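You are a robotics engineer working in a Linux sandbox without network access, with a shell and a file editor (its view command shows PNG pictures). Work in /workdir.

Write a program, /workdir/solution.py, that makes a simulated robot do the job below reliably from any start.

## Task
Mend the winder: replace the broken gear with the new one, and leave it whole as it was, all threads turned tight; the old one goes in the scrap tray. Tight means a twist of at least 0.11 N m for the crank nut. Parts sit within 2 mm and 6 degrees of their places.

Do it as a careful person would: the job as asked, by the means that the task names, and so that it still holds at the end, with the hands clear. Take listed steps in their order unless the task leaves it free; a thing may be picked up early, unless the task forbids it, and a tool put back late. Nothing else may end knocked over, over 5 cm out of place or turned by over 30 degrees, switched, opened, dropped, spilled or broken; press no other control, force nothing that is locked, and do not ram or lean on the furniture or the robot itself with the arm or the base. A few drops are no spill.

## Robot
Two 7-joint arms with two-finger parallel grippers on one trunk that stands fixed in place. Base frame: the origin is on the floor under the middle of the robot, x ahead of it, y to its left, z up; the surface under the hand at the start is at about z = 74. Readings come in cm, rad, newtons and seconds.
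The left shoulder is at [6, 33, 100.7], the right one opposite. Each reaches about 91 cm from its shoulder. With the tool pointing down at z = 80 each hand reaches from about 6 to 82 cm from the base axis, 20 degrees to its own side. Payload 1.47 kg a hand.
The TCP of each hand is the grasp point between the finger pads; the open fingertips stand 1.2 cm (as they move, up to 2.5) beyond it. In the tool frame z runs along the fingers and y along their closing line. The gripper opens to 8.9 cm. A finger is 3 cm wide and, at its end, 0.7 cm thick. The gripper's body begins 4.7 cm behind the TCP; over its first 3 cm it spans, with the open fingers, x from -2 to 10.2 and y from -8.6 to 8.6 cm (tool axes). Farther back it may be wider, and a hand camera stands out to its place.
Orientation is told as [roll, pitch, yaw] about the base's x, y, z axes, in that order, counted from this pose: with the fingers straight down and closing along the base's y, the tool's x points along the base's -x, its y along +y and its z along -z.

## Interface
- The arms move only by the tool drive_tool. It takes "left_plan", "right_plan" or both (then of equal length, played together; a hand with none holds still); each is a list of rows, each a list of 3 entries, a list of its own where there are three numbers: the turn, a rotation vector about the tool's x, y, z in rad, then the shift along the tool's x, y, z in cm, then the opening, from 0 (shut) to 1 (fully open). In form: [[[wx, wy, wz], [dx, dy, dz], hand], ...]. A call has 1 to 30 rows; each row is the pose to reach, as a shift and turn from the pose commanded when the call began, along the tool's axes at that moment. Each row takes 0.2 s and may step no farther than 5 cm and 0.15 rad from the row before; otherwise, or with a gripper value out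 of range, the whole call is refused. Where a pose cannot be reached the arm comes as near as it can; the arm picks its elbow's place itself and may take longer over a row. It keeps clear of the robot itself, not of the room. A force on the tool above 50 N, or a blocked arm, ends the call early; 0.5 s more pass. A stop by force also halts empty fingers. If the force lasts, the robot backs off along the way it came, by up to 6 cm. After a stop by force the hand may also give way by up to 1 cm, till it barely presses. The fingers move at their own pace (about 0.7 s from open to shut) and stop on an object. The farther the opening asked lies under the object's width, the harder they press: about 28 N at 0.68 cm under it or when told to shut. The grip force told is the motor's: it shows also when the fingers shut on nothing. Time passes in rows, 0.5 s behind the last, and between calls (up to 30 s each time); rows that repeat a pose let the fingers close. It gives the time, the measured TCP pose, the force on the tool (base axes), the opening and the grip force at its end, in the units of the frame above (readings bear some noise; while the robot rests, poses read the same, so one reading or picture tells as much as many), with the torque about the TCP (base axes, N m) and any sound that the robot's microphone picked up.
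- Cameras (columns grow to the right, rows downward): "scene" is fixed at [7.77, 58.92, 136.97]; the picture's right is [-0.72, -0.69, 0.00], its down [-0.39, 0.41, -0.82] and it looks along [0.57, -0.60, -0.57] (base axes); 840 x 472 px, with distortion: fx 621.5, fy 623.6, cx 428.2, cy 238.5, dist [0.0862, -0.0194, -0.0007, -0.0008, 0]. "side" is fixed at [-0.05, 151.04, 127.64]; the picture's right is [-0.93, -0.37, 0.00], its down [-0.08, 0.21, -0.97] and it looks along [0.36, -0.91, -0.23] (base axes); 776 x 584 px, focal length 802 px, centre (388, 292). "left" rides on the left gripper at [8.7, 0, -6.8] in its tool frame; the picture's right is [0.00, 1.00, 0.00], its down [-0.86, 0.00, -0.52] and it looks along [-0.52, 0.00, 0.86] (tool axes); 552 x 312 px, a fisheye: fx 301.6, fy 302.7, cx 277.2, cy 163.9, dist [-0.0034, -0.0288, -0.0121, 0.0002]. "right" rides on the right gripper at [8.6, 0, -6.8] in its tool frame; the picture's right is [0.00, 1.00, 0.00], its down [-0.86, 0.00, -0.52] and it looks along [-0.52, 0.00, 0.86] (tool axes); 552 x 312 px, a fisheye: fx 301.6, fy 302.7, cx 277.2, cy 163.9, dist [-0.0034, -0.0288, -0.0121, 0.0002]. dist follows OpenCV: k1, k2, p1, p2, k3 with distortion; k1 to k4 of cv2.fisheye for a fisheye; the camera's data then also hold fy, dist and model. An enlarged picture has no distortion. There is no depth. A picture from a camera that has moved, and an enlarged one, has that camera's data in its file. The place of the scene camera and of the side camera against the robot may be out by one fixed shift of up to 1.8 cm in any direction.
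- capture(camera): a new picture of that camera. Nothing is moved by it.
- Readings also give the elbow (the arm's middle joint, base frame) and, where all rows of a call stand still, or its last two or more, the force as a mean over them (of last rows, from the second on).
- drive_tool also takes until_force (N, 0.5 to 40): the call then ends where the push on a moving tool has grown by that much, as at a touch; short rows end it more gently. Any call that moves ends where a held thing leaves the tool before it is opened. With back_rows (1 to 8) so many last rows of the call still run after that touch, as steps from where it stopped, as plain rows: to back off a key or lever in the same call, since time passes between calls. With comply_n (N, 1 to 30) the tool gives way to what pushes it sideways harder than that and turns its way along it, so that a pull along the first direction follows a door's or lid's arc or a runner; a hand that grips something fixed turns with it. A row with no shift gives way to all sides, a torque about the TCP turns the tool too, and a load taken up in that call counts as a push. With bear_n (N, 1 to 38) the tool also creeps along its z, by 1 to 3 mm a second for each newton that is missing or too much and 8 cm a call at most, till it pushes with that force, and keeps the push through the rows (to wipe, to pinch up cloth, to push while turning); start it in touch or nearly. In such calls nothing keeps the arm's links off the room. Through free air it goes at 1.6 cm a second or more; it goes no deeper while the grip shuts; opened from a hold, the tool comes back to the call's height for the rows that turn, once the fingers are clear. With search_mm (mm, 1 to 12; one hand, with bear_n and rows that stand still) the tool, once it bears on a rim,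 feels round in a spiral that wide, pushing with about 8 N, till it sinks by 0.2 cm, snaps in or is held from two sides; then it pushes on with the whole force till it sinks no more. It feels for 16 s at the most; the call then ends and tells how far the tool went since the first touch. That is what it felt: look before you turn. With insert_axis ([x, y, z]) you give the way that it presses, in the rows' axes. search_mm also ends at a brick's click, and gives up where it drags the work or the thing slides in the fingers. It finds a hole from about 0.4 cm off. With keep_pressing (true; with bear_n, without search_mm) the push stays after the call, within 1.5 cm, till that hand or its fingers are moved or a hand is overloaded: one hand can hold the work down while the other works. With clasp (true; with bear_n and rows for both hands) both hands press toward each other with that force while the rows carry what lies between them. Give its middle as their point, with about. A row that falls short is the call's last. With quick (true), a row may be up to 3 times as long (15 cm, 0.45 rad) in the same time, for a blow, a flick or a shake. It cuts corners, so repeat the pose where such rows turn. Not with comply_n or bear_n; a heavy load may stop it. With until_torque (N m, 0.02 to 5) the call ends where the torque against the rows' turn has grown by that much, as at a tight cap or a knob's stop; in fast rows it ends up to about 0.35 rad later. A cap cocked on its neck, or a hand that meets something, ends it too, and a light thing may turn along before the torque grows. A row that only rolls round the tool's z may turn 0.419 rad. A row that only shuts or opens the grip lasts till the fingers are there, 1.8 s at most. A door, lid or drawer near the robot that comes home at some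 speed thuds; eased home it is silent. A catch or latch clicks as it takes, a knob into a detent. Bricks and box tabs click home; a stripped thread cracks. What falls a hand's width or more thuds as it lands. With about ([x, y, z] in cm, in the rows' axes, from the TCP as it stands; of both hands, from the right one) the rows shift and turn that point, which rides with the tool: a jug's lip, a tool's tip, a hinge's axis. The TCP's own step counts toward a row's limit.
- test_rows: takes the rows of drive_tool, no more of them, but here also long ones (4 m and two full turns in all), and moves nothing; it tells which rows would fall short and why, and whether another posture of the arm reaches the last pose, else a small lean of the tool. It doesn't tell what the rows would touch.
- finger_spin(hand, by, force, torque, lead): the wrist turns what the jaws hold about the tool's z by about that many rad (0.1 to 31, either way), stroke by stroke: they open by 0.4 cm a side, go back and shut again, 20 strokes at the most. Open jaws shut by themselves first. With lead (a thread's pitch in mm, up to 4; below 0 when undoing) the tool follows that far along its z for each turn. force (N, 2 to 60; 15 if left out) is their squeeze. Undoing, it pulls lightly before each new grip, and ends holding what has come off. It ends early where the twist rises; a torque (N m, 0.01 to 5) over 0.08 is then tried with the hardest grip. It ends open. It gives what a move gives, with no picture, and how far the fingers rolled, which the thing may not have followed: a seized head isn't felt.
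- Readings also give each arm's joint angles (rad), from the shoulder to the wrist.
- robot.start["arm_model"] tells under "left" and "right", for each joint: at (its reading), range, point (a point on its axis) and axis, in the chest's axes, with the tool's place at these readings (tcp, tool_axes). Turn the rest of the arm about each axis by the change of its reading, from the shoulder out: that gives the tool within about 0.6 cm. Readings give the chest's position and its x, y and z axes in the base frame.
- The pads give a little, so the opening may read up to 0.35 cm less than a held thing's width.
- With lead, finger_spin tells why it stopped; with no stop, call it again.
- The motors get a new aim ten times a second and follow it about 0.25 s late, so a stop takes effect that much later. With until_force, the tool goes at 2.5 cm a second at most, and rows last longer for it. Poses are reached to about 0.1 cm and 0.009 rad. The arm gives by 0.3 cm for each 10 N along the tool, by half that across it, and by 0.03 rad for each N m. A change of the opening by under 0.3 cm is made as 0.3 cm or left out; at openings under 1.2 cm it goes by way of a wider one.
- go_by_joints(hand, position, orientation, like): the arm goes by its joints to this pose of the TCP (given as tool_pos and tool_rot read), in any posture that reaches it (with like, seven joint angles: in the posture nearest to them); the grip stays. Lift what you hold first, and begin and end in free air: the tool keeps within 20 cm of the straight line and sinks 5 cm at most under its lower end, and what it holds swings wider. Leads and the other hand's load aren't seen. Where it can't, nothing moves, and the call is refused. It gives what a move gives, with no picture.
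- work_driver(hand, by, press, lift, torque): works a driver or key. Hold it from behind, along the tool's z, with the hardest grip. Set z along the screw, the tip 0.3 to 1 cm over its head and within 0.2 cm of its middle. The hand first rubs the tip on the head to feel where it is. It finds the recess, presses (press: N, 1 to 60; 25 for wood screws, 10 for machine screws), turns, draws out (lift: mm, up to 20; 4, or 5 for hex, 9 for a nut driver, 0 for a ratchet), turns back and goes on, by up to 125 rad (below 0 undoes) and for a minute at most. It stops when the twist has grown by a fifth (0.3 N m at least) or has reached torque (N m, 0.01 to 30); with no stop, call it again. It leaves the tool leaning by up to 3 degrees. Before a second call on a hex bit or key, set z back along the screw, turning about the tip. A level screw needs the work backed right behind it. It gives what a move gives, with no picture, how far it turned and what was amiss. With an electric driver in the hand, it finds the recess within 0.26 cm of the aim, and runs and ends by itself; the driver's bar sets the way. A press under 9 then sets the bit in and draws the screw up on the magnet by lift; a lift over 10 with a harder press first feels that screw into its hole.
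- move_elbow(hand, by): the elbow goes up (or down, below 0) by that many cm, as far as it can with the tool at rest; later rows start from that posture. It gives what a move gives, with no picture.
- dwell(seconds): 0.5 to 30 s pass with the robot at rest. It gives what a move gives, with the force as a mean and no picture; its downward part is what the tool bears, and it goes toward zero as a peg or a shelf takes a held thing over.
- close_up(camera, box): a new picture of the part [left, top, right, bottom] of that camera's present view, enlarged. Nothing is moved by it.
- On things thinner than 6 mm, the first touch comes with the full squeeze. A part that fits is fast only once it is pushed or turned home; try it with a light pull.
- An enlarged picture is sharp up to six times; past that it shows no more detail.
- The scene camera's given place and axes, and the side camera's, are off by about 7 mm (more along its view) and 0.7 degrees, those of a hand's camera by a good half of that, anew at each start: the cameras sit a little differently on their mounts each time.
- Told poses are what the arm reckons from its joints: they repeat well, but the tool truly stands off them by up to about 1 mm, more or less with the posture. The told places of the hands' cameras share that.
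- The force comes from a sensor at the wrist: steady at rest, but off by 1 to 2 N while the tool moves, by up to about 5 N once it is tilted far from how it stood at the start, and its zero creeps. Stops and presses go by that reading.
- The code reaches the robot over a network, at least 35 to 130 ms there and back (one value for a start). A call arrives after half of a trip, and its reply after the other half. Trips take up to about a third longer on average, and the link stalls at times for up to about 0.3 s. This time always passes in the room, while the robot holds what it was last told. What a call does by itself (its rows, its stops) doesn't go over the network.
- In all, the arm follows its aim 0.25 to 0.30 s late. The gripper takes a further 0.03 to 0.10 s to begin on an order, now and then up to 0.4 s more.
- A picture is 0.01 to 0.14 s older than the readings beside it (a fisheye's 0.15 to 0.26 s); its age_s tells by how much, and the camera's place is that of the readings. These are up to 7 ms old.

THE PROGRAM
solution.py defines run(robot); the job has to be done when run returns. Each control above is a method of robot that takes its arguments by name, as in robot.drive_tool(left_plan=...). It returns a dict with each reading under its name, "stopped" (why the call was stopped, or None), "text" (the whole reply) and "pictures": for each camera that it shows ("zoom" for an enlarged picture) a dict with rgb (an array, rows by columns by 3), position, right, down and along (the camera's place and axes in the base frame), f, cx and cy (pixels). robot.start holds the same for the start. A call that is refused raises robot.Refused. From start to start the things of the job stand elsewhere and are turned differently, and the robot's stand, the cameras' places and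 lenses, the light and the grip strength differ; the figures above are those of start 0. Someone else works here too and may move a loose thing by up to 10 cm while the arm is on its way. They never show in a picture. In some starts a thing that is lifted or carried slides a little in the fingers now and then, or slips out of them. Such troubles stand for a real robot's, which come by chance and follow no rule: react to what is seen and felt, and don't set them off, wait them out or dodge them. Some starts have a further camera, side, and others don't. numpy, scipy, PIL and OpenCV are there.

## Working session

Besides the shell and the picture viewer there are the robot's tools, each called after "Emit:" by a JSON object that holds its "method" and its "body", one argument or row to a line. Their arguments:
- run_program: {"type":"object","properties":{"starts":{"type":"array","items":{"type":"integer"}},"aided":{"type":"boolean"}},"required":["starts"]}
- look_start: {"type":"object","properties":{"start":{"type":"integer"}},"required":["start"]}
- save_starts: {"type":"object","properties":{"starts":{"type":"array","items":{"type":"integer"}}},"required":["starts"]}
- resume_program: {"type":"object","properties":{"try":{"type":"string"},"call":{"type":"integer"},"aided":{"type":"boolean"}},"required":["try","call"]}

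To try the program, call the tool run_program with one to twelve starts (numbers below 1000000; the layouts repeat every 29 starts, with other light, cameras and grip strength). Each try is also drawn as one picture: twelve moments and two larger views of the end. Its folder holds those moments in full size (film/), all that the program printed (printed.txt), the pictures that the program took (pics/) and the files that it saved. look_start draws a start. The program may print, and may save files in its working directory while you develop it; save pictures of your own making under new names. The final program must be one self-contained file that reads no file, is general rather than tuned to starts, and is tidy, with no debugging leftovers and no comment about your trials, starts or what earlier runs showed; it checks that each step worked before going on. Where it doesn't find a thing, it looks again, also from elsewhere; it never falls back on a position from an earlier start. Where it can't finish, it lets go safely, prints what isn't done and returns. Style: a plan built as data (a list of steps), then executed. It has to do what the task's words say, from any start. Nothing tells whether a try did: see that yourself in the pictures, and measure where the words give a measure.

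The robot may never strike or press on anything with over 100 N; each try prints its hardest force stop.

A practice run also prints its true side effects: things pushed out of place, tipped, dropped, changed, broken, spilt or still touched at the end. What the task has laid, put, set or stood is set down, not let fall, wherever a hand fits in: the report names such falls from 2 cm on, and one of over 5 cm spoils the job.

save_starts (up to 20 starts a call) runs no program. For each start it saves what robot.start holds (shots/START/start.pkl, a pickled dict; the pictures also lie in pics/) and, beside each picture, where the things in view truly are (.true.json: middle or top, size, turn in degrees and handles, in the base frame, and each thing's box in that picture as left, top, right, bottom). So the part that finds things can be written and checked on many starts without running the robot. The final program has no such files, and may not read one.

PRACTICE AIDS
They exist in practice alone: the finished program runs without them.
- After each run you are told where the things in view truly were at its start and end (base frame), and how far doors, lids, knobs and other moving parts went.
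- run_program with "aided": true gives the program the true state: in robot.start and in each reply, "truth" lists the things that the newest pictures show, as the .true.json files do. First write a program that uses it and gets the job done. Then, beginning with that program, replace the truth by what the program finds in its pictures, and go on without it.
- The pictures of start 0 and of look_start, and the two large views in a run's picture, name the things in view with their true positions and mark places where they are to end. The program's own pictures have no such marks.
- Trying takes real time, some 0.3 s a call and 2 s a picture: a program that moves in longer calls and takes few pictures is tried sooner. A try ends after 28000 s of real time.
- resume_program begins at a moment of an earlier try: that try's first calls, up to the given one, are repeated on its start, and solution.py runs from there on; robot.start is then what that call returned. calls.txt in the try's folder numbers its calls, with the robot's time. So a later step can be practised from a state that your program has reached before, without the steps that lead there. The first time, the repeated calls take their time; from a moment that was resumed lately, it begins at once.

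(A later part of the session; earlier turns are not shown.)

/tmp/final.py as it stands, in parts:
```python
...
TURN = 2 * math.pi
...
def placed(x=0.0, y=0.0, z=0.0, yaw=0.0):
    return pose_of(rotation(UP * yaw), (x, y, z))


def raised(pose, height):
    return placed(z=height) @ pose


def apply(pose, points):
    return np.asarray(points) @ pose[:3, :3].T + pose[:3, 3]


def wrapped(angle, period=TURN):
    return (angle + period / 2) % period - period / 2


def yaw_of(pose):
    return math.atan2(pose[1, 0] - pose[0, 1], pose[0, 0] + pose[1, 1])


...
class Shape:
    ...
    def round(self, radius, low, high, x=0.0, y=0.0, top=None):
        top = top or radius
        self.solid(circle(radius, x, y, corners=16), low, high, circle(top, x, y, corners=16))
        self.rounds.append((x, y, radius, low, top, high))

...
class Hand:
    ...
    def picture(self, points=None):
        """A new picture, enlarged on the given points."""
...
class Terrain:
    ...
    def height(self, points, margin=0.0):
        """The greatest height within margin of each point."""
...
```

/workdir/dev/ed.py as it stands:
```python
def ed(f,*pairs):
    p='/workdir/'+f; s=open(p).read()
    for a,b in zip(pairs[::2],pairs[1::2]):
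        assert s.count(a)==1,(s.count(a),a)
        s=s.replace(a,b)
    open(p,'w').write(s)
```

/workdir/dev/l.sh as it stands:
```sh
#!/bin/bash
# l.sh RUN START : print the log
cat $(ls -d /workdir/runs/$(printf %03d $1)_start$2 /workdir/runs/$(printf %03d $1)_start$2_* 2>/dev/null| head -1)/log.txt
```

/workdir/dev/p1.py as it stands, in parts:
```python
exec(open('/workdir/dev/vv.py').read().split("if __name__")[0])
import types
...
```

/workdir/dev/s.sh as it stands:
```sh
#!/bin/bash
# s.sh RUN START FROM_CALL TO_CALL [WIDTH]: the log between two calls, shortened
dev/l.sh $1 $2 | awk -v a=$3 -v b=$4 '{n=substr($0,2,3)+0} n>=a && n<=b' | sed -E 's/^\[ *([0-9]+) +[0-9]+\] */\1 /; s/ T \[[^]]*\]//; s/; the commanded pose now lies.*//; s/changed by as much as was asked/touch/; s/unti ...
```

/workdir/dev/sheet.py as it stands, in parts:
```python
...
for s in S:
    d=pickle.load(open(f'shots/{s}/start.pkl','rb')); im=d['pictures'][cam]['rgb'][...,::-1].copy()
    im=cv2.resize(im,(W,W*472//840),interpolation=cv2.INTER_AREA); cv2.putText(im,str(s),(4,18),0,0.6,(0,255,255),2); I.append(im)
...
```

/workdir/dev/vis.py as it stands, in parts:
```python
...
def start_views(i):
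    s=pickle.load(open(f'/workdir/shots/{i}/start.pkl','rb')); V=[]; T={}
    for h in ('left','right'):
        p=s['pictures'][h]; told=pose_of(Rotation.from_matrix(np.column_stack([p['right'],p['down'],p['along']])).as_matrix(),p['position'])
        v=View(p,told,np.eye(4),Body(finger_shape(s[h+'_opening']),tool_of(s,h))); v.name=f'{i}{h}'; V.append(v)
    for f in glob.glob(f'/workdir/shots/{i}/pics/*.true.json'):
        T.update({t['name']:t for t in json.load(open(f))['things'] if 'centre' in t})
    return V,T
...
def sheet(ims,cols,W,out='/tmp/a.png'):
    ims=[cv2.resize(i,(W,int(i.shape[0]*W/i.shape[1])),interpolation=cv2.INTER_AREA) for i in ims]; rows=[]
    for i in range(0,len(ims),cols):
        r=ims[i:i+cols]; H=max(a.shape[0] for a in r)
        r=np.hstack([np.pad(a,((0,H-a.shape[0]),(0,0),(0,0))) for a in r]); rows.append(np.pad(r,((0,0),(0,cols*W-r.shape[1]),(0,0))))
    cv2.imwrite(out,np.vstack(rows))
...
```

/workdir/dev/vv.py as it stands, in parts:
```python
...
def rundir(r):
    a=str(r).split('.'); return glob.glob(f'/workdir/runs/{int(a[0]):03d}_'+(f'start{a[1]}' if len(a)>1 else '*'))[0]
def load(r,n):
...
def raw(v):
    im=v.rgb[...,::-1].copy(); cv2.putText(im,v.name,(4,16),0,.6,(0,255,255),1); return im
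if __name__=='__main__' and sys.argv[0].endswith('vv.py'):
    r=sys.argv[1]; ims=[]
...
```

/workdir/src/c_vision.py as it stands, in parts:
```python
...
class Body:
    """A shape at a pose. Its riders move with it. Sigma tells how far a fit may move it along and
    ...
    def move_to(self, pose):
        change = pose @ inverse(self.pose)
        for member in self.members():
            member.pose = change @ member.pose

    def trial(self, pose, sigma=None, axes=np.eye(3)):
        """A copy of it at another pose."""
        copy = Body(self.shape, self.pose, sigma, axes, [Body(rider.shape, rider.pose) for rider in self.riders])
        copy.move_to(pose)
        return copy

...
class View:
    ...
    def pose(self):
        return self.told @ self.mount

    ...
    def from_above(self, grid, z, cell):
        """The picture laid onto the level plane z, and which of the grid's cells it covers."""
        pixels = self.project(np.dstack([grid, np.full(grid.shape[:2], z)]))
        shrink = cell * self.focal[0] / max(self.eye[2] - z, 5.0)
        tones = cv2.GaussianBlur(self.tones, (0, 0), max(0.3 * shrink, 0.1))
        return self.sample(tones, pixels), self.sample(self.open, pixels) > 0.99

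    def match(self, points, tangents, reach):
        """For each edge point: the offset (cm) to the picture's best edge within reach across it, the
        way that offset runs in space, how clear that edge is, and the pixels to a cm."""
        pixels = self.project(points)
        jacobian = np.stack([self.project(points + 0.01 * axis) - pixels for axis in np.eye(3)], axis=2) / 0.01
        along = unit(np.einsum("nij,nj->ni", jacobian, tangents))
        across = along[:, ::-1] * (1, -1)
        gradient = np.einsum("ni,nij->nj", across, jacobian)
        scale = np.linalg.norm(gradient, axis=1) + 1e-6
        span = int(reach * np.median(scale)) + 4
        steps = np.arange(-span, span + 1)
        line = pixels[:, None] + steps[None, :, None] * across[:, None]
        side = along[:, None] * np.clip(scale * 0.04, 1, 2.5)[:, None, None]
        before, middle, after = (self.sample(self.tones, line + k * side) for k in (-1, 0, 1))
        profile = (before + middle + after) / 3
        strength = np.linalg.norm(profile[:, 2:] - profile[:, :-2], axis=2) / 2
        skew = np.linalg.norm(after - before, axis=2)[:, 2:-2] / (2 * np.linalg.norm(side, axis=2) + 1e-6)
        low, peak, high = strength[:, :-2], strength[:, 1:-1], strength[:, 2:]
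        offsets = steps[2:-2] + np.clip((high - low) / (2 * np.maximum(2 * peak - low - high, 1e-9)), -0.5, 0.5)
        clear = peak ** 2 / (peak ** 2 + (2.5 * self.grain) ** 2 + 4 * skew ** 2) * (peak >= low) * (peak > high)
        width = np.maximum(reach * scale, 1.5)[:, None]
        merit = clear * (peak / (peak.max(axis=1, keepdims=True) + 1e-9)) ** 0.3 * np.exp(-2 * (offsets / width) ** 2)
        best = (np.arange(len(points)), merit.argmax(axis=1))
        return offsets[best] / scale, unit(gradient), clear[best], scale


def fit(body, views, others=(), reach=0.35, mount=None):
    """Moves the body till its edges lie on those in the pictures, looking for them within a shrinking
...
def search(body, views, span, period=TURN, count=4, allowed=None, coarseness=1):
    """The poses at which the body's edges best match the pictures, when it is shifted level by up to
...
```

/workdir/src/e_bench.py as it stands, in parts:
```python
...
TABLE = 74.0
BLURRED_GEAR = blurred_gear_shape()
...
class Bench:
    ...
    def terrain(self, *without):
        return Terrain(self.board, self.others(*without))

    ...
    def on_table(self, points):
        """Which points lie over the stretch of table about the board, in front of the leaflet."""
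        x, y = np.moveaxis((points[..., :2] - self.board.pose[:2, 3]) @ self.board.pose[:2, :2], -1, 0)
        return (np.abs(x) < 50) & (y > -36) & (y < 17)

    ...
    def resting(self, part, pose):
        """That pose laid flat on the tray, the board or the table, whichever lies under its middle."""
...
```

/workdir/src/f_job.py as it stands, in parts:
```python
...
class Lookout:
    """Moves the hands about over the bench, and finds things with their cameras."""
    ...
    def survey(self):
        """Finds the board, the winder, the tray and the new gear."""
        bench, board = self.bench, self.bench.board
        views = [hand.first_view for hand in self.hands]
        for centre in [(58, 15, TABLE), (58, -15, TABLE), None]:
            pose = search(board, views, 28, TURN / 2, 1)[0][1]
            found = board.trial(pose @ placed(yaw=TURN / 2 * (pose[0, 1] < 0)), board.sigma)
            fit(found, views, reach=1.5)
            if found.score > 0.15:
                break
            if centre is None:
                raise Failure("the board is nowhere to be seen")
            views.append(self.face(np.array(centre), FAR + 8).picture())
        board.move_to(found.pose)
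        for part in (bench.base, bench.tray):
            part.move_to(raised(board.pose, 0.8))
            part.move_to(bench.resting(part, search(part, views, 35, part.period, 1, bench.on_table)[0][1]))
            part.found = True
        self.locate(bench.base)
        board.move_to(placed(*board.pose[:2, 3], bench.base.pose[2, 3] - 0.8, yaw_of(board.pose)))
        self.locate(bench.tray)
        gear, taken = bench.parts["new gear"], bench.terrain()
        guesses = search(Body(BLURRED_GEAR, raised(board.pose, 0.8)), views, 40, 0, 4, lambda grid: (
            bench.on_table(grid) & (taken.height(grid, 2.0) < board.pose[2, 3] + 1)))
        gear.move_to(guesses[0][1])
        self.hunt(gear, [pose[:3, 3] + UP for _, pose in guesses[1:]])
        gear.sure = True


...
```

```bash
cd /workdir; cat > dev/sv0.py <<'E'
exec(open('/workdir/dev/vv.py').read().split("if __name__")[0])
ims=[]
for s in sorted(map(int,os.listdir('shots')))[29:]:
    st=pickle.load(open(f'shots/{s}/start.pkl','rb'))
    im=np.asarray(st['pictures']['right']['rgb'])[...,::-1].copy(); cv2.putText(im,str(s),(4,26),0,1,(0,255,255),2); ims.append(im)
sheet(ims,7,1900)
E
python dev/sv0.py; grep -n "def sheet" -A8 dev/vis.py
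```

```text
37:def sheet(ims,cols,W,out='/tmp/a.png'):
38-    ims=[cv2.resize(i,(W,int(i.shape[0]*W/i.shape[1])),interpolation=cv2.INTER_AREA) for i in ims]; rows=[]
39-    for i in range(0,len(ims),cols):
40-        r=ims[i:i+cols]; H=max(a.shape[0] for a in r)
41-        r=np.hstack([np.pad(a,((0,H-a.shape[0]),(0,0),(0,0))) for a in r]); rows.append(np.pad(r,((0,0),(0,cols*W-r.shape[1]),(0,0))))
42-    cv2.imwrite(out,np.vstack(rows))
43-def desc(T): return f"[{T[0,3]:.3f} {T[1,3]:.3f} {T[2,3]:.3f}] yaw {math.degrees(yaw_of(T)):.2f} tilt {math.degrees(tilt_of(T)):.2f}"
44-FREE=[1,1,1,.1,.1,.2]; FLAT=[1,1,1,1e-4,1e-4,.2]
45-def ortho(v,T,z,x0,x1,y0,y1,k=60,grid=1.0):
```

View /tmp/a.png

```text
read_image /tmp/a.png failed: ret.returncode=1, ret.stderr=b'convert: the picture is 13300x6438 pixels; each side may be at most 4096\n'
```

```bash
cd /workdir; sed -i 's/sheet(ims,7,1900)/sheet(ims,7,270)/' dev/sv0.py; python dev/sv0.py
```

```text
(no output)
```

View /tmp/a.png

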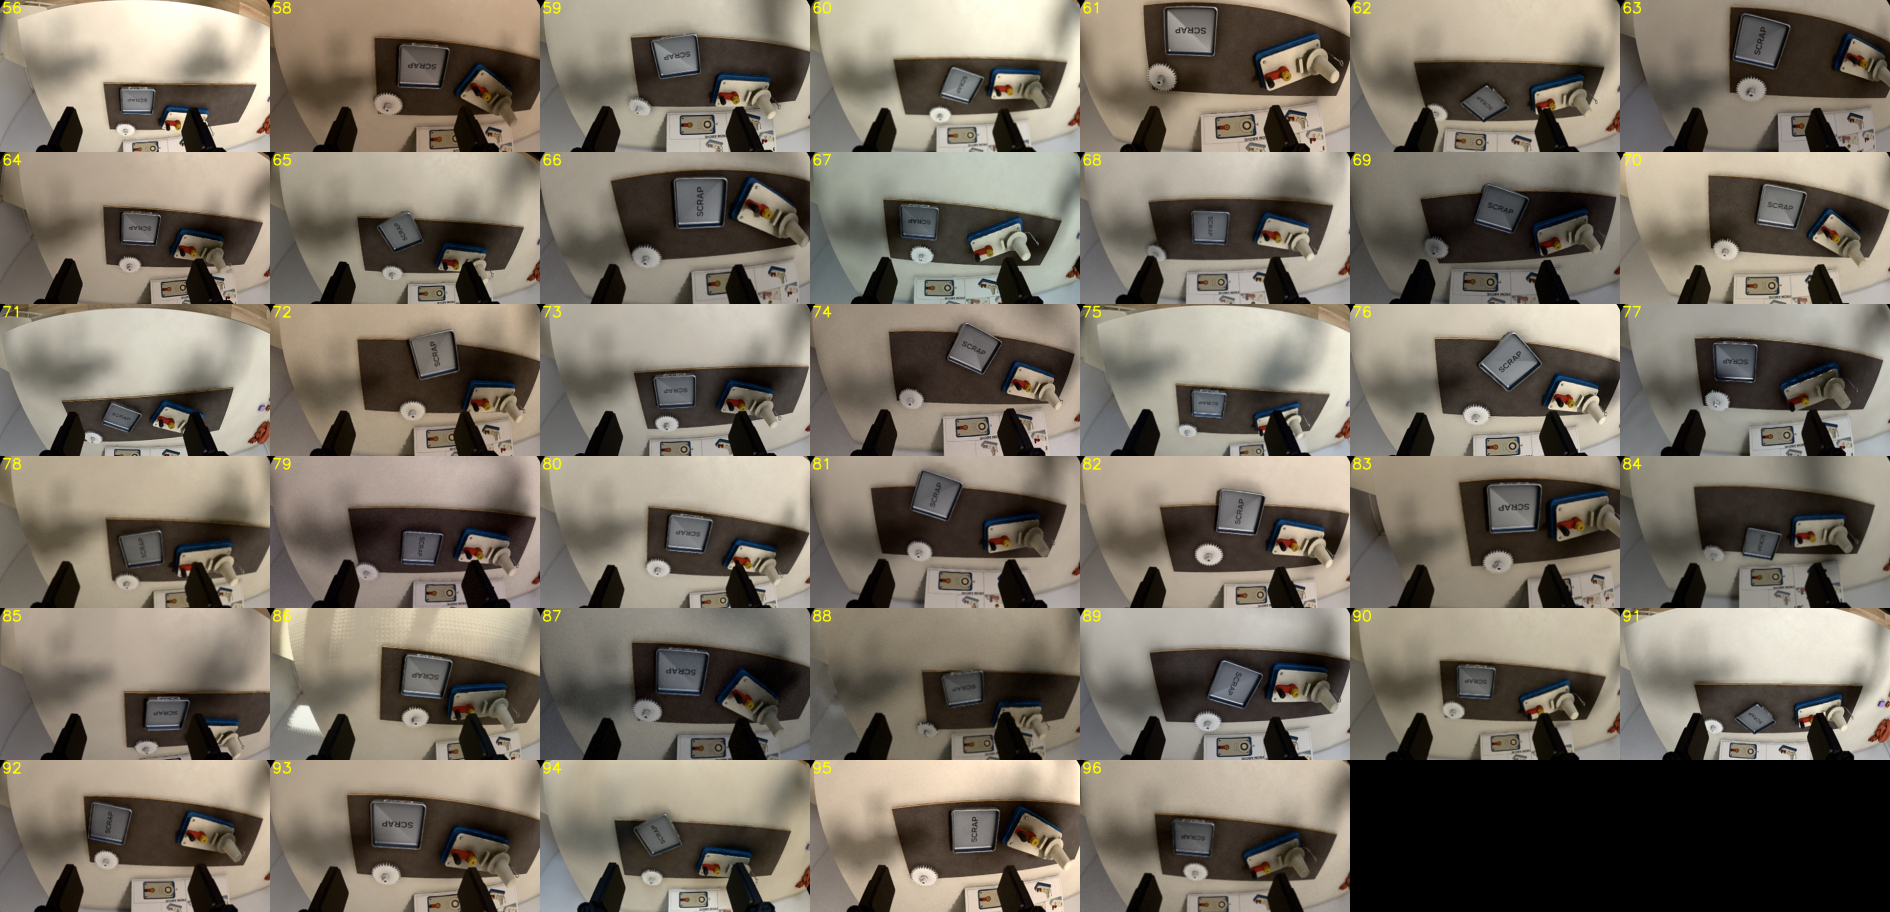

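```bash
cd /workdir; python - <<'E'
exec(open('dev/ed.py').read())
ed('src/c_vision.py','''    def match(self, points, tangents, reach):''','''    def darkness(self, grid, z, size):
        """For each cell of a level grid, the share of the square about it that is darker than most of the picture."""
        cell = grid[0, 1, 0] - grid[0, 0, 0]
        tones, covered = self.from_above(grid, z, cell)
        dark = covered & (tones.mean(axis=2) < 0.8 * np.median(self.tones))
        return cv2.blur(dark.astype(np.float32), (round(size / cell),) * 2)

    def match(self, points, tangents, reach):''')
ed('src/f_job.py','''            pose = search(board, views, 28, TURN / 2, 1)[0][1]
''','''            pose = search(board, views, 28, TURN / 2, 1, lambda grid: np.max(
                [view.darkness(grid, TABLE, 20) for view in views], axis=0) > 0.2)[0][1]
''')
E
cat > dev/sv1.py <<'E'
exec(open('/workdir/dev/vv.py').read().split("if __name__")[0])
class R: pass
for s in sorted(map(int,os.listdir('shots')))[int(sys.argv[1])::2]:
    r=R(); r.start=pickle.load(open(f'shots/{s}/start.pkl','rb'))
    T={}
    for f in glob.glob(f'shots/{s}/pics/*.true.json'):
        for t in json.load(open(f))['things']:
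            if 'centre' in t: T[t['name']]=t
    L=Lookout(r); bench=L.bench; board=bench.board; views=[h.first_view for h in L.hands]
    D={}
    def al(grid):
        D['g']=grid; D['d']=np.max([view.darkness(grid, TABLE, 20) for view in views], axis=0); return D['d']>0.2
    c=search(board, views, 28, TURN / 2, 1, al); pose=c[0][1]
    found = board.trial(pose @ placed(yaw=TURN / 2 * (pose[0, 1] < 0)), board.sigma); fit(found, views, reach=1.5)
    board.move_to(found.pose); tb=T['winder parts board']
    k=np.unravel_index(np.linalg.norm(D['g']-tb['centre'][:2],axis=2).argmin(),D['d'].shape)
    out=f"{s:3d} dark {D['d'][k]:.2f} board {found.score:.2f} err {np.linalg.norm(found.pose[:2,3]-tb['centre'][:2]):.1f}"
    for part,nm,mid in ((bench.base,'winder base',(-4.9,0,5.3)),(bench.tray,'scrap tray',(0,0,1))):
        part.move_to(raised(board.pose, 0.8))
        c=search(part, views, 35, part.period, 2, bench.on_table)
        part.move_to(bench.resting(part, c[0][1])); part.found=True
        e=np.linalg.norm((apply(part.pose,mid)-T[nm]['centre'])[:2]); dy=math.degrees(wrapped(yaw_of(part.pose)-math.radians(T[nm]['yaw']),part.period))
        out+=f" | {nm[:6]} {c[0][0]:.2f}/{c[1][0]:.2f} err {e:.1f} {dy:.0f}"+(' <<<<' if e>2 or (abs(dy)>8) else '')
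    taken=bench.terrain()
    g=search(Body(BLURRED_GEAR, raised(board.pose, 0.8)), views, 40, 0, 4, lambda grid: (bench.on_table(grid) & (taken.height(grid, 2.0) < board.pose[2, 3] + 1)))
    e=[round(float(np.linalg.norm(p[:2,3]-T['new gear']['centre'][:2])),1) for _,p in g]
    print(out,'| gear',e,f"tilt {T['new gear']['tilt']}",'<<<<' if e[0]>3 else '',flush=True)
E
export OMP_NUM_THREADS=1 OPENBLAS_NUM_THREADS=1; (python dev/sv1.py 0 > /tmp/sv0.txt 2>&1 &  python dev/sv1.py 1 > /tmp/sv1.txt 2>&1; wait); sort -n /tmp/sv0.txt /tmp/sv1.txt
```

```text
                                  ~^^^^^^^^^^^^^^^^^^^^^^
    board.move_to(found.pose); tb=T['winder parts board']
  0 dark 0.75 board 0.53 err 0.5 | winder 0.58/0.47 err 0.3 1 | scrap  0.86/0.83 err 0.6 0 | gear [0.5, 2.5, 9.1, 40.5] tilt 0 
  File "/workdir/dev/sv1.py", line 15, in <module>
KeyError: 'winder parts board'
Traceback (most recent call last):
```

```bash
cd /workdir; sed -i "s/tb=T\['winder parts board'\]/tb=T.get('winder parts board',dict(centre=list(found.pose[:3,3])))/; s/(abs(dy)>8)/(8<abs(dy)<82)/" dev/sv1.py; sed -i 's/\[int(sys.argv\[1\])::2\]/[int(sys.argv[1])::4]/' dev/sv1.py; export OMP_NUM_THREADS=1 OPENBLAS_NUM_THREADS=1; (python dev/sv1.py 27 > /tmp/sv0.txt 2>&1 &  python dev/sv1.py 29 > /tmp/sv1.txt 2>&1; wait); sort -n /tmp/sv0.txt /tmp/sv1.txt; dev/s.sh 29 39 0 140 150 | grep -v "^[0-9]* \. " | head -90
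```

```text
                                           ~^^^^
    e=np.linalg.norm((apply(part.pose,mid)-T[nm]['centre'])[:2]); dy=math.degrees(wrapped(yaw_of(part.pose)-math.radians(T[nm]['yaw']),part.period))
  File "/workdir/dev/sv1.py", line 22, in <module>
KeyError: 'scrap tray'
Traceback (most recent call last):
0 survey
0 fit in survey v[0, 0] score 0.77 n418 [62.76 9.69 73.99] y-89.6 t0.1
0 locate winder
0 inspect winder
0 withdraw right
5 fit winder v[1] (False,) score 0.68 n1456 free [61.16 16.96 75.49] y-102.1 t0.5 | err [-0.22  0.11  0.74] dyaw -0.1 tilt 0 0.6s
5 calibrate left winder
7 fit winder v[2] (True,) score 0.69 n1461 free [61.20 16.97 75.51] y-102.2 t0.5 | err [-0.17  0.11  0.75] dyaw -0.2 tilt 0 5.1s
9 fit winder v[3] (True,) score 0.74 n1607 free [61.52 16.75 75.56] y-102.1 t0.6 | err [ 0.1  -0.04  0.74] dyaw -0.1 tilt 0 4.7s
11 fit winder v[4] (True,) score 0.72 n1391 free [61.38 16.46 75.61] y-102.1 t0.7 | err [ 0.01 -0.28  0.75] dyaw -0.1 tilt 0 5.0s
13 fit winder v[5] (True,) score 0.81 n1482 free [61.08 16.84 75.60] y-102.2 t0.8 | err [-0.21  0.04  0.78] dyaw -0.2 tilt 0 5.2s
13 fit in calibrate v[2, 3, 4, 5] score 0.73 n5941 [61.25 16.68 74.71] y-102.0 t0.1
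13 fit in calibrate v[2, 3, 4, 5] score 0.72 n5942 [61.26 16.68 74.78] y-101.9 t0.1
13 = mount [ 0.05 -0.33  0.76] [-0.2  -0.4  -0.45]
13 = winder [61.26 16.68 74.78] y-101.9 t0.1 seat [0. 0. 0.] | err [-0.12 -0.12 -0.03] dyaw 0.1 tilt 0
13 locate scrap tray
13 inspect scrap tray
15 fit scrap tray v[6] (False,) score 0.73 n280 flat [60.24 -3.77 74.78] y-2.6 t0.0 | err [-0.16  0.03 -0.02] dyaw -0.6 tilt 0 0.1s
15 = scrap tray [60.24 -3.77 74.78] y-2.6 t0.0 seat [20.48 -0.03  0.  ] | err [-0.16  0.03 -0.02] dyaw -0.6 tilt 0
15 hunt new gear 
17 sight new gear v[7] [45.96 33.69 75.98] 4s 0.28 [55.25 23.86 81.98] y70.8 t54.8 | err [-15.45  48.43   6.72] dyaw 1.8 tilt 8 next 0.24/t54 0.20/t51
21 sight new gear v[8] [45.96 33.69 75.98] 3s 0.04 [55.66 39.75 78.07] y-177.5 t52.1 | err [-16.3   65.94   2.88] dyaw 23.5 tilt 8 next 0.09/t43 0.09/
23 sight new gear v[9] [68.76 32.09 75.78] 2s 0.26 [68.63 21.43 82.06] y-102.7 t52.4 | err [-4.64 46.62  6.86] dyaw 8.3 tilt 8 next 0.06/t41 0.19/t3 0
25 sight new gear v[10] [45.16 26.49 75.78] 4s 0.22 [55.30 33.67 77.13] y109.6 t12.3 | err [-16.35  58.59   2.53] dyaw 40.6 tilt 8 next 0.21/t47 0.21/
27 sight new gear v[11] [69.56 39.29 75.78] 3s 0.15 [60.10 32.29 81.81] y-75.1 t44.9 | err [-13.05  57.     6.77] dyaw 35.9 tilt 8 next 0.23/t25 0.08/
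29 sight new gear v[12] [52.63 27.62 75.98] 4s 0.19 [56.61 33.63 77.34] y27.2 t37.3 | err [-15.06  57.59   2.44] dyaw -41.8 tilt 8 next 0.19/t3 0.18/t
31 sight new gear v[13] [34.63 27.49 75.98] 2s 0.29 [26.94 38.00 78.03] y-98.9 t57.5 | err [-46.39  63.27   2.71] dyaw 12.1 tilt 8 next 0.11/t28 0.12/
35 sight new gear v[14] [52.51 45.62 75.98] 2s 0.08 [47.79 36.16 77.34] y-151.3 t36.0 | err [-24.44  62.     2.47] dyaw -40.3 tilt 8 next 0.07/t50 0.0
37 sight new gear v[15] [34.51 45.49 75.98] 2s 0.37 [27.45 43.14 77.67] y-90.9 t52.0 | err [-45.84  68.04   2.48] dyaw 20.1 tilt 8 next 0.34/t47 0.09/
39 sight new gear v[16] [52.76  9.62 75.98] 3s 0.18 [60.25 9.67 81.55] y177.0 t48.9 | err [-11.48  35.77   6.43] dyaw 18.0 tilt 8 next 0.15/t35 0.15/t
41 sight new gear v[17] [70.63 27.75 75.98] 2s 0.76 [60.48 37.36 77.49] y-170.9 t40.6 | err [-11.53  63.33   2.53] dyaw 30.1 tilt 8 next 0.17/t39 0.15
41 examine new gear
45 sight new gear v[18, 19] [60.47 37.69 77.87] 1s nothing
47 sight new gear v[20] [34.76  9.49 75.98] 2s 0.74 [28.80 19.25 78.44] y-97.2 t43.5 | err [-44.32  44.15   3.43] dyaw 13.8 tilt 8 next 0.09/t34 0.08/
47 examine new gear
51 fit in sightings v[21, 22] score 0.43 n1043 [28.81 14.92 78.61] y-84.5 t56.5
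51 sight new gear v[21, 22] [28.46 19.25 78.8 ] 5s 0.43 [28.81 14.92 78.61] y-84.5 t56.5 | err [-44.56  39.82   3.32] dyaw 26.5 tilt 8 next 
51 fit new gear v[21, 22] (True,) score 0.44 n1038 free [28.97 14.98 78.85] y-73.4 t56.5 | err [-44.4   39.88   3.56] dyaw 37.6 tilt 8 1.9s
51 carry_out  cone
51 review cone
51 = cone [63.25 26.06 78.55] y-101.9 t0.1 seat [ 0. -0.  0.] | err [-0.05 -0.14 -0.  ] dyaw 0.1 tilt 0
51 choose_grasp cone 
51 approach left cone 
54 fit winder v[23] (False,) score 0.77 n1096 flat [61.25 16.73 74.75] y-101.8 t0.1 | err [-0.13 -0.07 -0.06] dyaw 0.2 tilt 0 0.6s
57 lift left cone
58 park left
58 lay left 
59 see_held left
60 fit in see_held v[24] score 0.77 n232 [58.58 37.73 76.20] y-101.7 t0.3
60 fit in see_held v[24] score 0.77 n238 [58.58 37.74 76.21] y-101.7 t0.4
60 = cone [58.58 37.73 76.20] y-101.7 t0.3 seat [12.51 -2.31  0.  ] | err [-0.   -0.08 -0.15] dyaw 0.3 tilt 0
63 release left cone
65 = cone [58.53 37.69 74.71] y-101.7 t0.3 seat [12.49 -3.8   0.  ] | err [-0.04 -0.02 -0.04] dyaw 0.3 tilt 0
65 review cone
65 locate cone
65 inspect cone
67 fit cone v[25] (False,) score 0.75 n323 flat [58.57 37.67 74.78] y-101.7 t0.0 | err [-0.03 -0.03  0.03] dyaw 0.3 tilt 0 0.1s
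67 = cone [58.57 37.67 74.78] y-101.7 t0.0 seat [12.46 -3.73  0.  ] | err [-0.03 -0.03  0.03] dyaw 0.3 tilt 0
67 = cone [58.57 37.67 74.78] y-101.7 t0.0 seat [12.46 -3.73  0.  ] | err [-0.03 -0.03  0.03] dyaw 0.3 tilt 0
67 carry_out  nut
67 review nut
67 = nut [61.27 16.74 80.10] y-101.8 t0.1 seat [0. 0. 0.] | err [-0.03 -0.06 -0.1 ] dyaw 0.2 tilt 0
67 choose_grasp nut 
67 approach left nut 
70 fit winder v[26] (False,) score 0.73 n1152 flat [61.26 16.75 74.73] y-101.9 t0.1 | err [-0.12 -0.05 -0.07] dyaw 0.1 tilt 0 0.5s
78 lift left nut
79 park left
79 lay left 
80 see_held left
81 fit in see_held v[27] score 0.91 n234 [52.56 23.75 76.03] y77.5 t0.2
81 fit in see_held v[27] score 0.91 n233 [52.55 23.74 76.03] y77.5 t0.1
81 = nut [52.56 23.75 76.03] y77.5 t0.2 seat [11.17 -4.06  0.  ] | err [-0.15  0.05 -0.07] dyaw -7.5 tilt 1
84 release left nut
86 = nut [52.68 23.59 74.71] y77.5 t0.2 seat [10.97 -5.38  0.  ] | err [-0.13  0.09 -0.09] dyaw -7.5 tilt 0
86 review nut
86 locate nut
86 inspect nut
88 fit nut v[28] (False,) score 0.88 n303 flat [52.67 23.59 74.78] y77.5 t0.0 | err [-0.13  0.09 -0.02] dyaw -7.5 tilt 0 0.2s
88 = nut [52.67 23.59 74.78] y77.5 t0.0 seat [10.98 -5.31  0.  ] | err [-0.13  0.09 -0.02] dyaw -7.5 tilt 0
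88 = nut [52.67 23.59 74.78] y77.5 t0.0 seat [10.98 -5.31  0.  ] | err [-0.13  0.09 -0.02] dyaw -7.5 tilt 0
88 carry_out  crank
88 review crank
88 = crank [61.27 16.75 78.51] y-101.9 t0.1 seat [0. 0. 0.] | err [ 0.02  0.09 -0.06] dyaw 0.1 tilt 4
88 choose_grasp crank 
88 approach left crank 
90 fit winder v[29] (False,) score 0.64 n732 flat [61.20 16.81 74.76] y-102.2 t0.1 | err [-0.17  0.   -0.03] dyaw -0.2 tilt 0 0.4s
93 lift left crank
94 park left
94 lay left 
95 see_held left
```

```bash
cd /workdir; python dev/vv.py 29.39 4 480 17 o17 20 o20 21 22 o22; python - <<'E'
exec(open('/workdir/dev/vv.py').read().split("if __name__")[0])
for n in (1,7,17,20,21,22):
    v=load('29.39',n); print(n,v.grain,v.rgb.shape,np.median(v.rgb))
E
```

```text
1 0.006308657582849264 (552, 552, 3) 73.0
7 0.00368342618457973 (552, 552, 3) 164.0
17 0.005517974495887756 (552, 552, 3) 94.0
20 0.0033262206707149744 (552, 552, 3) 133.0
21 0.003466446418315172 (552, 552, 3) 137.0
22 0.0038299597799777985 (552, 552, 3) 143.0
```

View /tmp/a.png

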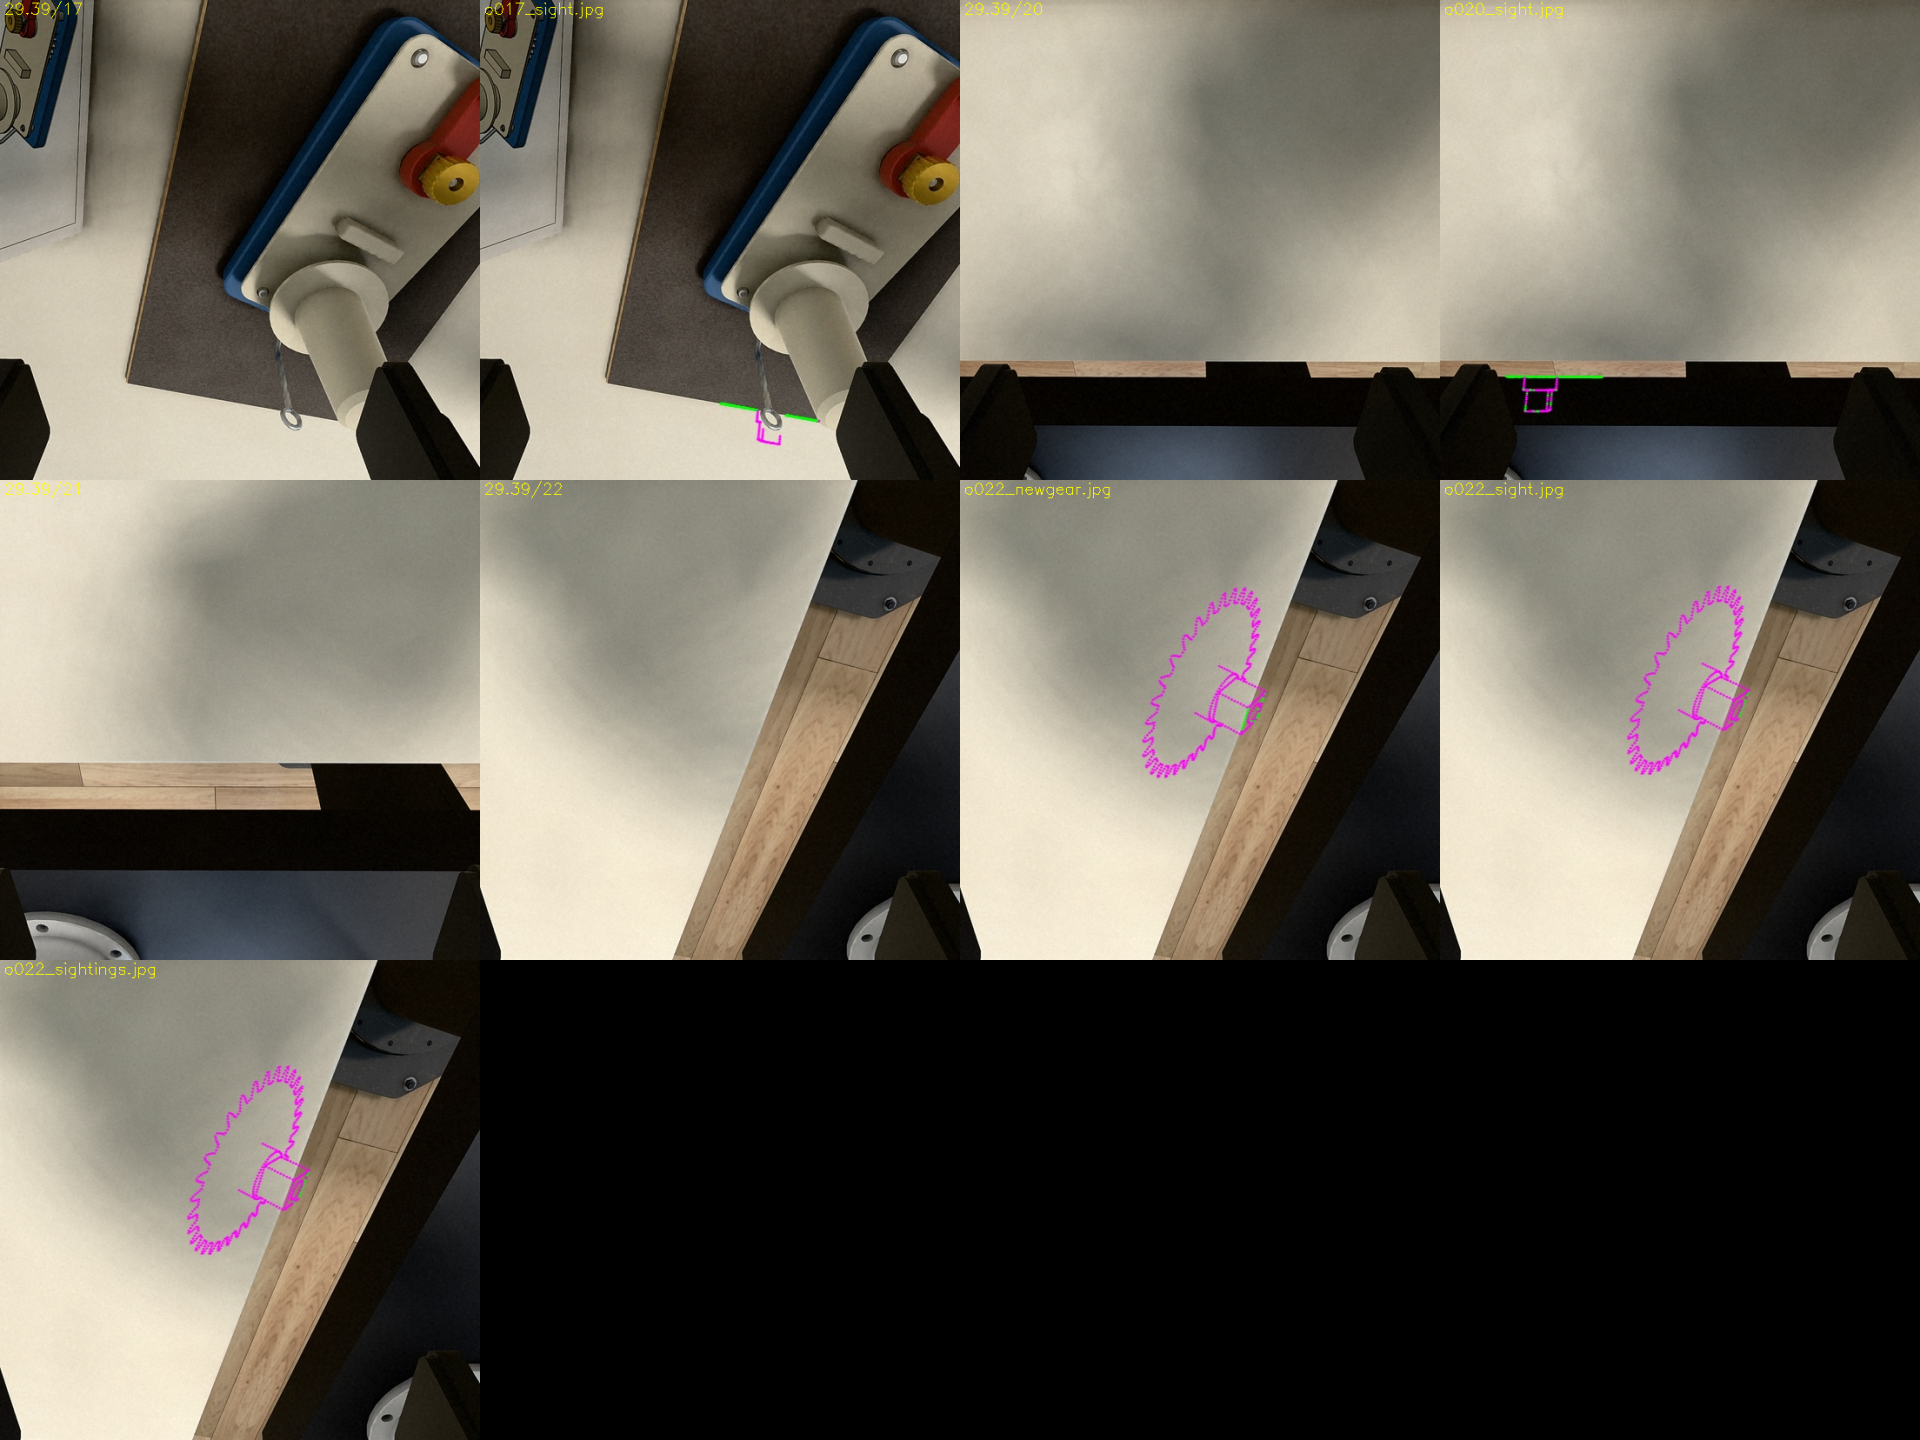

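```bash
cd /workdir; dev/l.sh 29 39 | grep -n -E "TROUBLE|DROP" | head -20;  dev/l.sh 29 39 | grep -v "\] *\. " | awk '/slipped/{f=1} f' | grep -A42 -m1 "new gear slipped" | sed -E 's/^\[ *([0-9]+) +[0-9]+\] */\1 /' | cut -c1-190
```

```text
298:[149   476]   TROUBLE the right camera does not show the new gear
418:[238   723]    FORCED DROP new gear 22
419:[238   723]    TROUBLE the new gear slipped out of the right hand
238 TROUBLE the new gear slipped out of the right hand
238 recover new gear
240 review new gear
240 locate new gear
240 hunt new gear
243 sight new gear v[80] [61.18 16.67 75.98] 3s 0.48 [51.51 14.85 77.09] y-81.5 t43.4 | err [-1.35 -0.53  1.88] dyaw -11.5 tilt 137 next 0.25/t53 0.20/t49 0.17/t38 0.19/t37 0.18
243 examine new gear
247 fit in sightings v[81, 82] score 0.48 n1083 [51.44 14.84 77.06] y-81.5 t43.3
247 fit in sightings v[81, 82] score 0.42 n971 [53.32 16.53 81.88] y-94.0 t54.7
247 sight new gear v[81, 82] [51.18 14.73 77.45] 9s 0.48 [51.44 14.84 77.06] y-81.5 t43.3 | err [-1.42 -0.54  1.86] dyaw -11.5 tilt 137 next 0.42/t55
247 fit new gear v[81, 82] (True,) score 0.49 n1072 free [51.44 14.84 77.06] y-59.0 t43.3 | err [-1.42 -0.54  1.86] dyaw 11.0 tilt 137 2.0s
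247 = new gear [51.44 14.84 77.06] y-59.0 t43.3 seat [9.97 0.47 0.76] | err [-1.42 -0.54  1.86] dyaw 11.0 tilt 137
247 = new gear [51.44 14.84 77.06] y-59.0 t43.3 seat [9.97 0.47 0.76] | err [-1.42 -0.54  1.86] dyaw 11.0 tilt 137
247 choose_grasp new gear 
247 approach left new gear 
248 withdraw right
253 fit new gear v[83] (False,) score 0.64 n540 free [51.32 14.71 76.84] y-58.8 t43.2 | err [-1.54 -0.67  1.64] dyaw 11.2 tilt 137 0.1s
256 recover new gear
258 review new gear
258 locate new gear
258 inspect new gear
262 fit new gear v[84] (False,) score 0.62 n514 free [51.26 14.71 76.80] y-58.8 t43.1 | err [-1.59 -0.67  1.6 ] dyaw 11.2 tilt 137 0.1s
264 fit new gear v[84, 85] (True,) score 0.60 n1045 free [51.24 14.73 76.78] y-2.5 t43.0 | err [-1.61 -0.65  1.58] dyaw -22.5 tilt 137 2.3s
264 = new gear [51.24 14.73 76.78] y-2.5 t43.0 seat [10.18  0.18  0.75] | err [-1.61 -0.65  1.58] dyaw -22.5 tilt 137
264 = new gear [51.24 14.73 76.78] y-2.5 t43.0 seat [10.18  0.18  0.75] | err [-1.61 -0.65  1.58] dyaw -22.5 tilt 137
264 choose_grasp new gear 
264 approach left new gear 
266 fit new gear v[86] (False,) score 0.64 n549 free [51.29 14.85 76.73] y-2.5 t43.2 | err [-1.57 -0.54  1.52] dyaw -22.5 tilt 137 0.1s
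269 recover new gear
271 review new gear
271 locate new gear
271 inspect new gear
273 fit new gear v[87] (False,) score 0.57 n520 free [51.28 14.77 76.77] y-2.5 t43.0 | err [-1.57 -0.61  1.57] dyaw -22.5 tilt 137 0.1s
275 fit new gear v[87, 88] (True,) score 0.58 n1028 free [51.23 14.77 76.70] y19.9 t43.0 | err [-1.62 -0.61  1.5 ] dyaw -0.1 tilt 137 2.1s
275 = new gear [51.23 14.77 76.70] y19.9 t43.0 seat [10.19  0.11  0.75] | err [-1.62 -0.61  1.5 ] dyaw -0.1 tilt 137
275 = new gear [51.23 14.77 76.70] y19.9 t43.0 seat [10.19  0.11  0.75] | err [-1.62 -0.61  1.5 ] dyaw -0.1 tilt 137
275 choose_grasp new gear 
275 approach left new gear 
277 fit new gear v[89] (False,) score 0.64 n550 free [51.25 14.83 76.73] y20.0 t43.2 | err [-1.61 -0.55  1.53] dyaw -0.0 tilt 137 0.1s
280 recover new gear
282 review new gear
282 locate new gear
282 inspect new gear
```

```bash
cd /workdir; python dev/vv.py 29.39 3 520 81 82 o82 2>/dev/null; python - <<'E'
exec(open('/workdir/dev/vv.py').read().split("if __name__")[0])
d=rundir('29.39')
sheet([raw(load('29.39',81)),raw(load('29.39',82)),cv2.imread(d+'/o082_newgear.jpg')],3,520)
E
dev/s.sh 29 39 225 240 200; cat dev/drop.py
```

```text
225 . r 9  -> [67.06, -24.99, 90.17] [-0.209, 0.583, 2.527] F [-0.6, 0.4, 0.0] o 8.88 J [0.9, 0.4, -0.8, 2.1, -0.1, 0.2, 0.9]  
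226 fit new gear v[76] (True,) score 0.82 n575 free [72.23 -24.90 74.90] y68.8 t8.2 | err [ 0.24 -0.24  0.32] dyaw -0.2 tilt 8 1.2s
226 fit in calibrate v[73, 74, 75, 76] score 0.70 n2251 [72.09 -24.62 74.64] y68.7 t8.4
226 = mount [0.   0.24 0.17] [-0.08 -0.29  0.09]
227 . r 8  -> [74.88, -26.55, 88.98] [-0.002, 0.0, 2.585] F [-1.0, 0.3, -0.4] o 8.88 J [0.3, 0.9, -0.4, 0.9, 0.3, 1.3, 0.5]  
229 . r 13  -> [71.08, -27.92, 89.05] [0.0, -0.003, 1.277] F [-0.6, 0.5, 0.1] o 8.88 J [0.4, 0.8, -0.6, 1.2, 0.4, 1.2, 1.7]  
230 fit in sightings v[77, 78] score 0.68 n1125 [72.10 -24.62 74.70] y-10.1 t8.3
230 fit in sightings v[77, 78] score 0.66 n1120 [72.10 -24.62 74.70] y-43.8 t8.3
230 fit in sightings v[77, 78] score 0.66 n1121 [72.10 -24.62 74.70] y1.2 t8.3
230 sight new gear v[77, 78] [ 72.09 -24.69  76.05] 9s 0.68 [72.10 -24.62 74.70] y-10.1 t8.3 | err [0.1  0.04 0.12] dyaw 10.9 tilt 8 next 
230 fit new gear v[77, 78] (True,) score 0.74 n1119 free [72.10 -24.62 74.71] y68.7 t8.3 | err [0.1  0.04 0.13] dyaw -0.3 tilt 8 2.2s
230 = new gear [72.10 -24.62 74.71] y68.7 t8.3 seat [42.67 -1.95  0.15] | err [0.1  0.04 0.13] dyaw -0.3 tilt 8
230 = new gear [72.10 -24.62 74.71] y68.7 t8.3 seat [42.67 -1.95  0.15] | err [0.1  0.04 0.13] dyaw -0.3 tilt 8
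230 choose_grasp new gear 
230 approach right new gear 
231 . r 1  -> [71.08, -27.92, 89.04] [0.0, -0.003, 1.279] F [-0.7, 0.2, 0.1] o 3.2 J [0.4, 0.8, -0.6, 1.2, 0.4, 1.2, 1.7]  
232 . r 6  -> [71.52, -27.18, 83.59] [0.053, -0.333, 1.188] F [-0.5, 0.5, -0.3] o 3.2 J [0.3, 0.8, -0.5, 1.4, 0.8, 1.1, 1.5]  
233 fit new gear v[79] (False,) score 0.85 n549 free [72.11 -24.56 74.62] y68.7 t8.2 | err [0.11 0.11 0.04] dyaw -0.3 tilt 8 0.2s
234 . r 1  -> [71.61, -26.94, 82.69] [0.054, -0.334, 1.178] F [-1.2, 0.2, 0.0] o 3.2 J [0.3, 0.8, -0.5, 1.4, 0.8, 1.1, 1.5]  
235 . r 10 {'uf': 5} -> [71.92, -25.7, 79.44] [0.054, -0.334, 1.18] F [-0.6, 0.1, -0.5] o 3.2 J [0.3, 0.9, -0.4, 1.4, 0.8, 1.0, 1.5]  
236 . r 1  -> [71.89, -25.79, 79.45] [0.052, -0.332, 1.18] F [-0.4, 0.0, -0.2] o 1.4 J [0.3, 0.9, -0.4, 1.4, 0.8, 1.0, 1.5]  
236 lift right new gear
237 . r 3 {'uf': 9} -> [71.89, -25.77, 80.42] [0.052, -0.333, 1.18] F [-0.7, 0.1, -1.2] o 1.4 J [0.3, 0.8, -0.4, 1.4, 0.8, 1.0, 1.5]  
237 insert right
237 line_up right
238 . r 23  -> [61.07, 16.16, 87.14] [0.0, -0.206, 1.362] F [0.3, 0.7, 2.0] o 2.6 J [0.9, 1.0, -0.4, 0.9, 0.5, 1.2, 2.3]  
238 FORCED DROP new gear 22
238 TROUBLE the new gear slipped out of the right hand
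238 recover new gear
239 . r 1  -> [61.05, 16.1, 87.02] [-0.002, -0.206, 1.362] F [-0.8, 0.3, 0.7] o 3.2 J [0.9, 1.0, -0.4, 0.9, 0.5, 1.2, 2.3]  
240 . r 7  -> [60.17, 15.27, 93.02] [0.0, -0.206, 1.36] F [-0.7, 0.0, -0.2] o 3.2 J [0.9, 0.9, -0.4, 0.9, 0.5, 1.3, 2.3]  
240 review new gear
240 locate new gear
240 hunt new gear
import random as _random
_RNG = _random.Random(); _DROP = dict(p=1.0, armed=False, left=99)
_drive, _lift = Hand.drive, Mender.lift
def _lift2(self, hand, part):
    _lift(self, hand, part); _DROP["armed"] = _RNG.random() < _DROP["p"] and _DROP["left"] > 0 and (_DROP.get("only") is None or part.name in _DROP["only"])
def _drive2(self, poses, **options):
    if self.held and _DROP["armed"] and len(poses) > 2 and not options:
        _DROP["armed"] = False; _DROP["left"] -= 1
        k = _RNG.choice([0, len(poses) - 1] + 2 * list(range(len(poses)))[:len(poses)]) ; poses = poses[:k + 2][:30]
        steps = [inverse(self.aim) @ pose for pose in poses]
        rows = [[rotation_vector(s[:3, :3]).tolist(), s[:3, 3].tolist(), (self.width if i < k else self.held_width + 1.2) / WIDEST] for i, s in enumerate(steps)]
        reply = self.robot.drive_tool(**{self.name + "_plan": rows}); self.width = self.held_width + 1.2; self.held_width = 99
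        _log("FORCED DROP", self.held.name, k); self.note(reply)
    return _drive(self, poses, **options)
Hand.drive, Mender.lift = _drive2, _lift2
```

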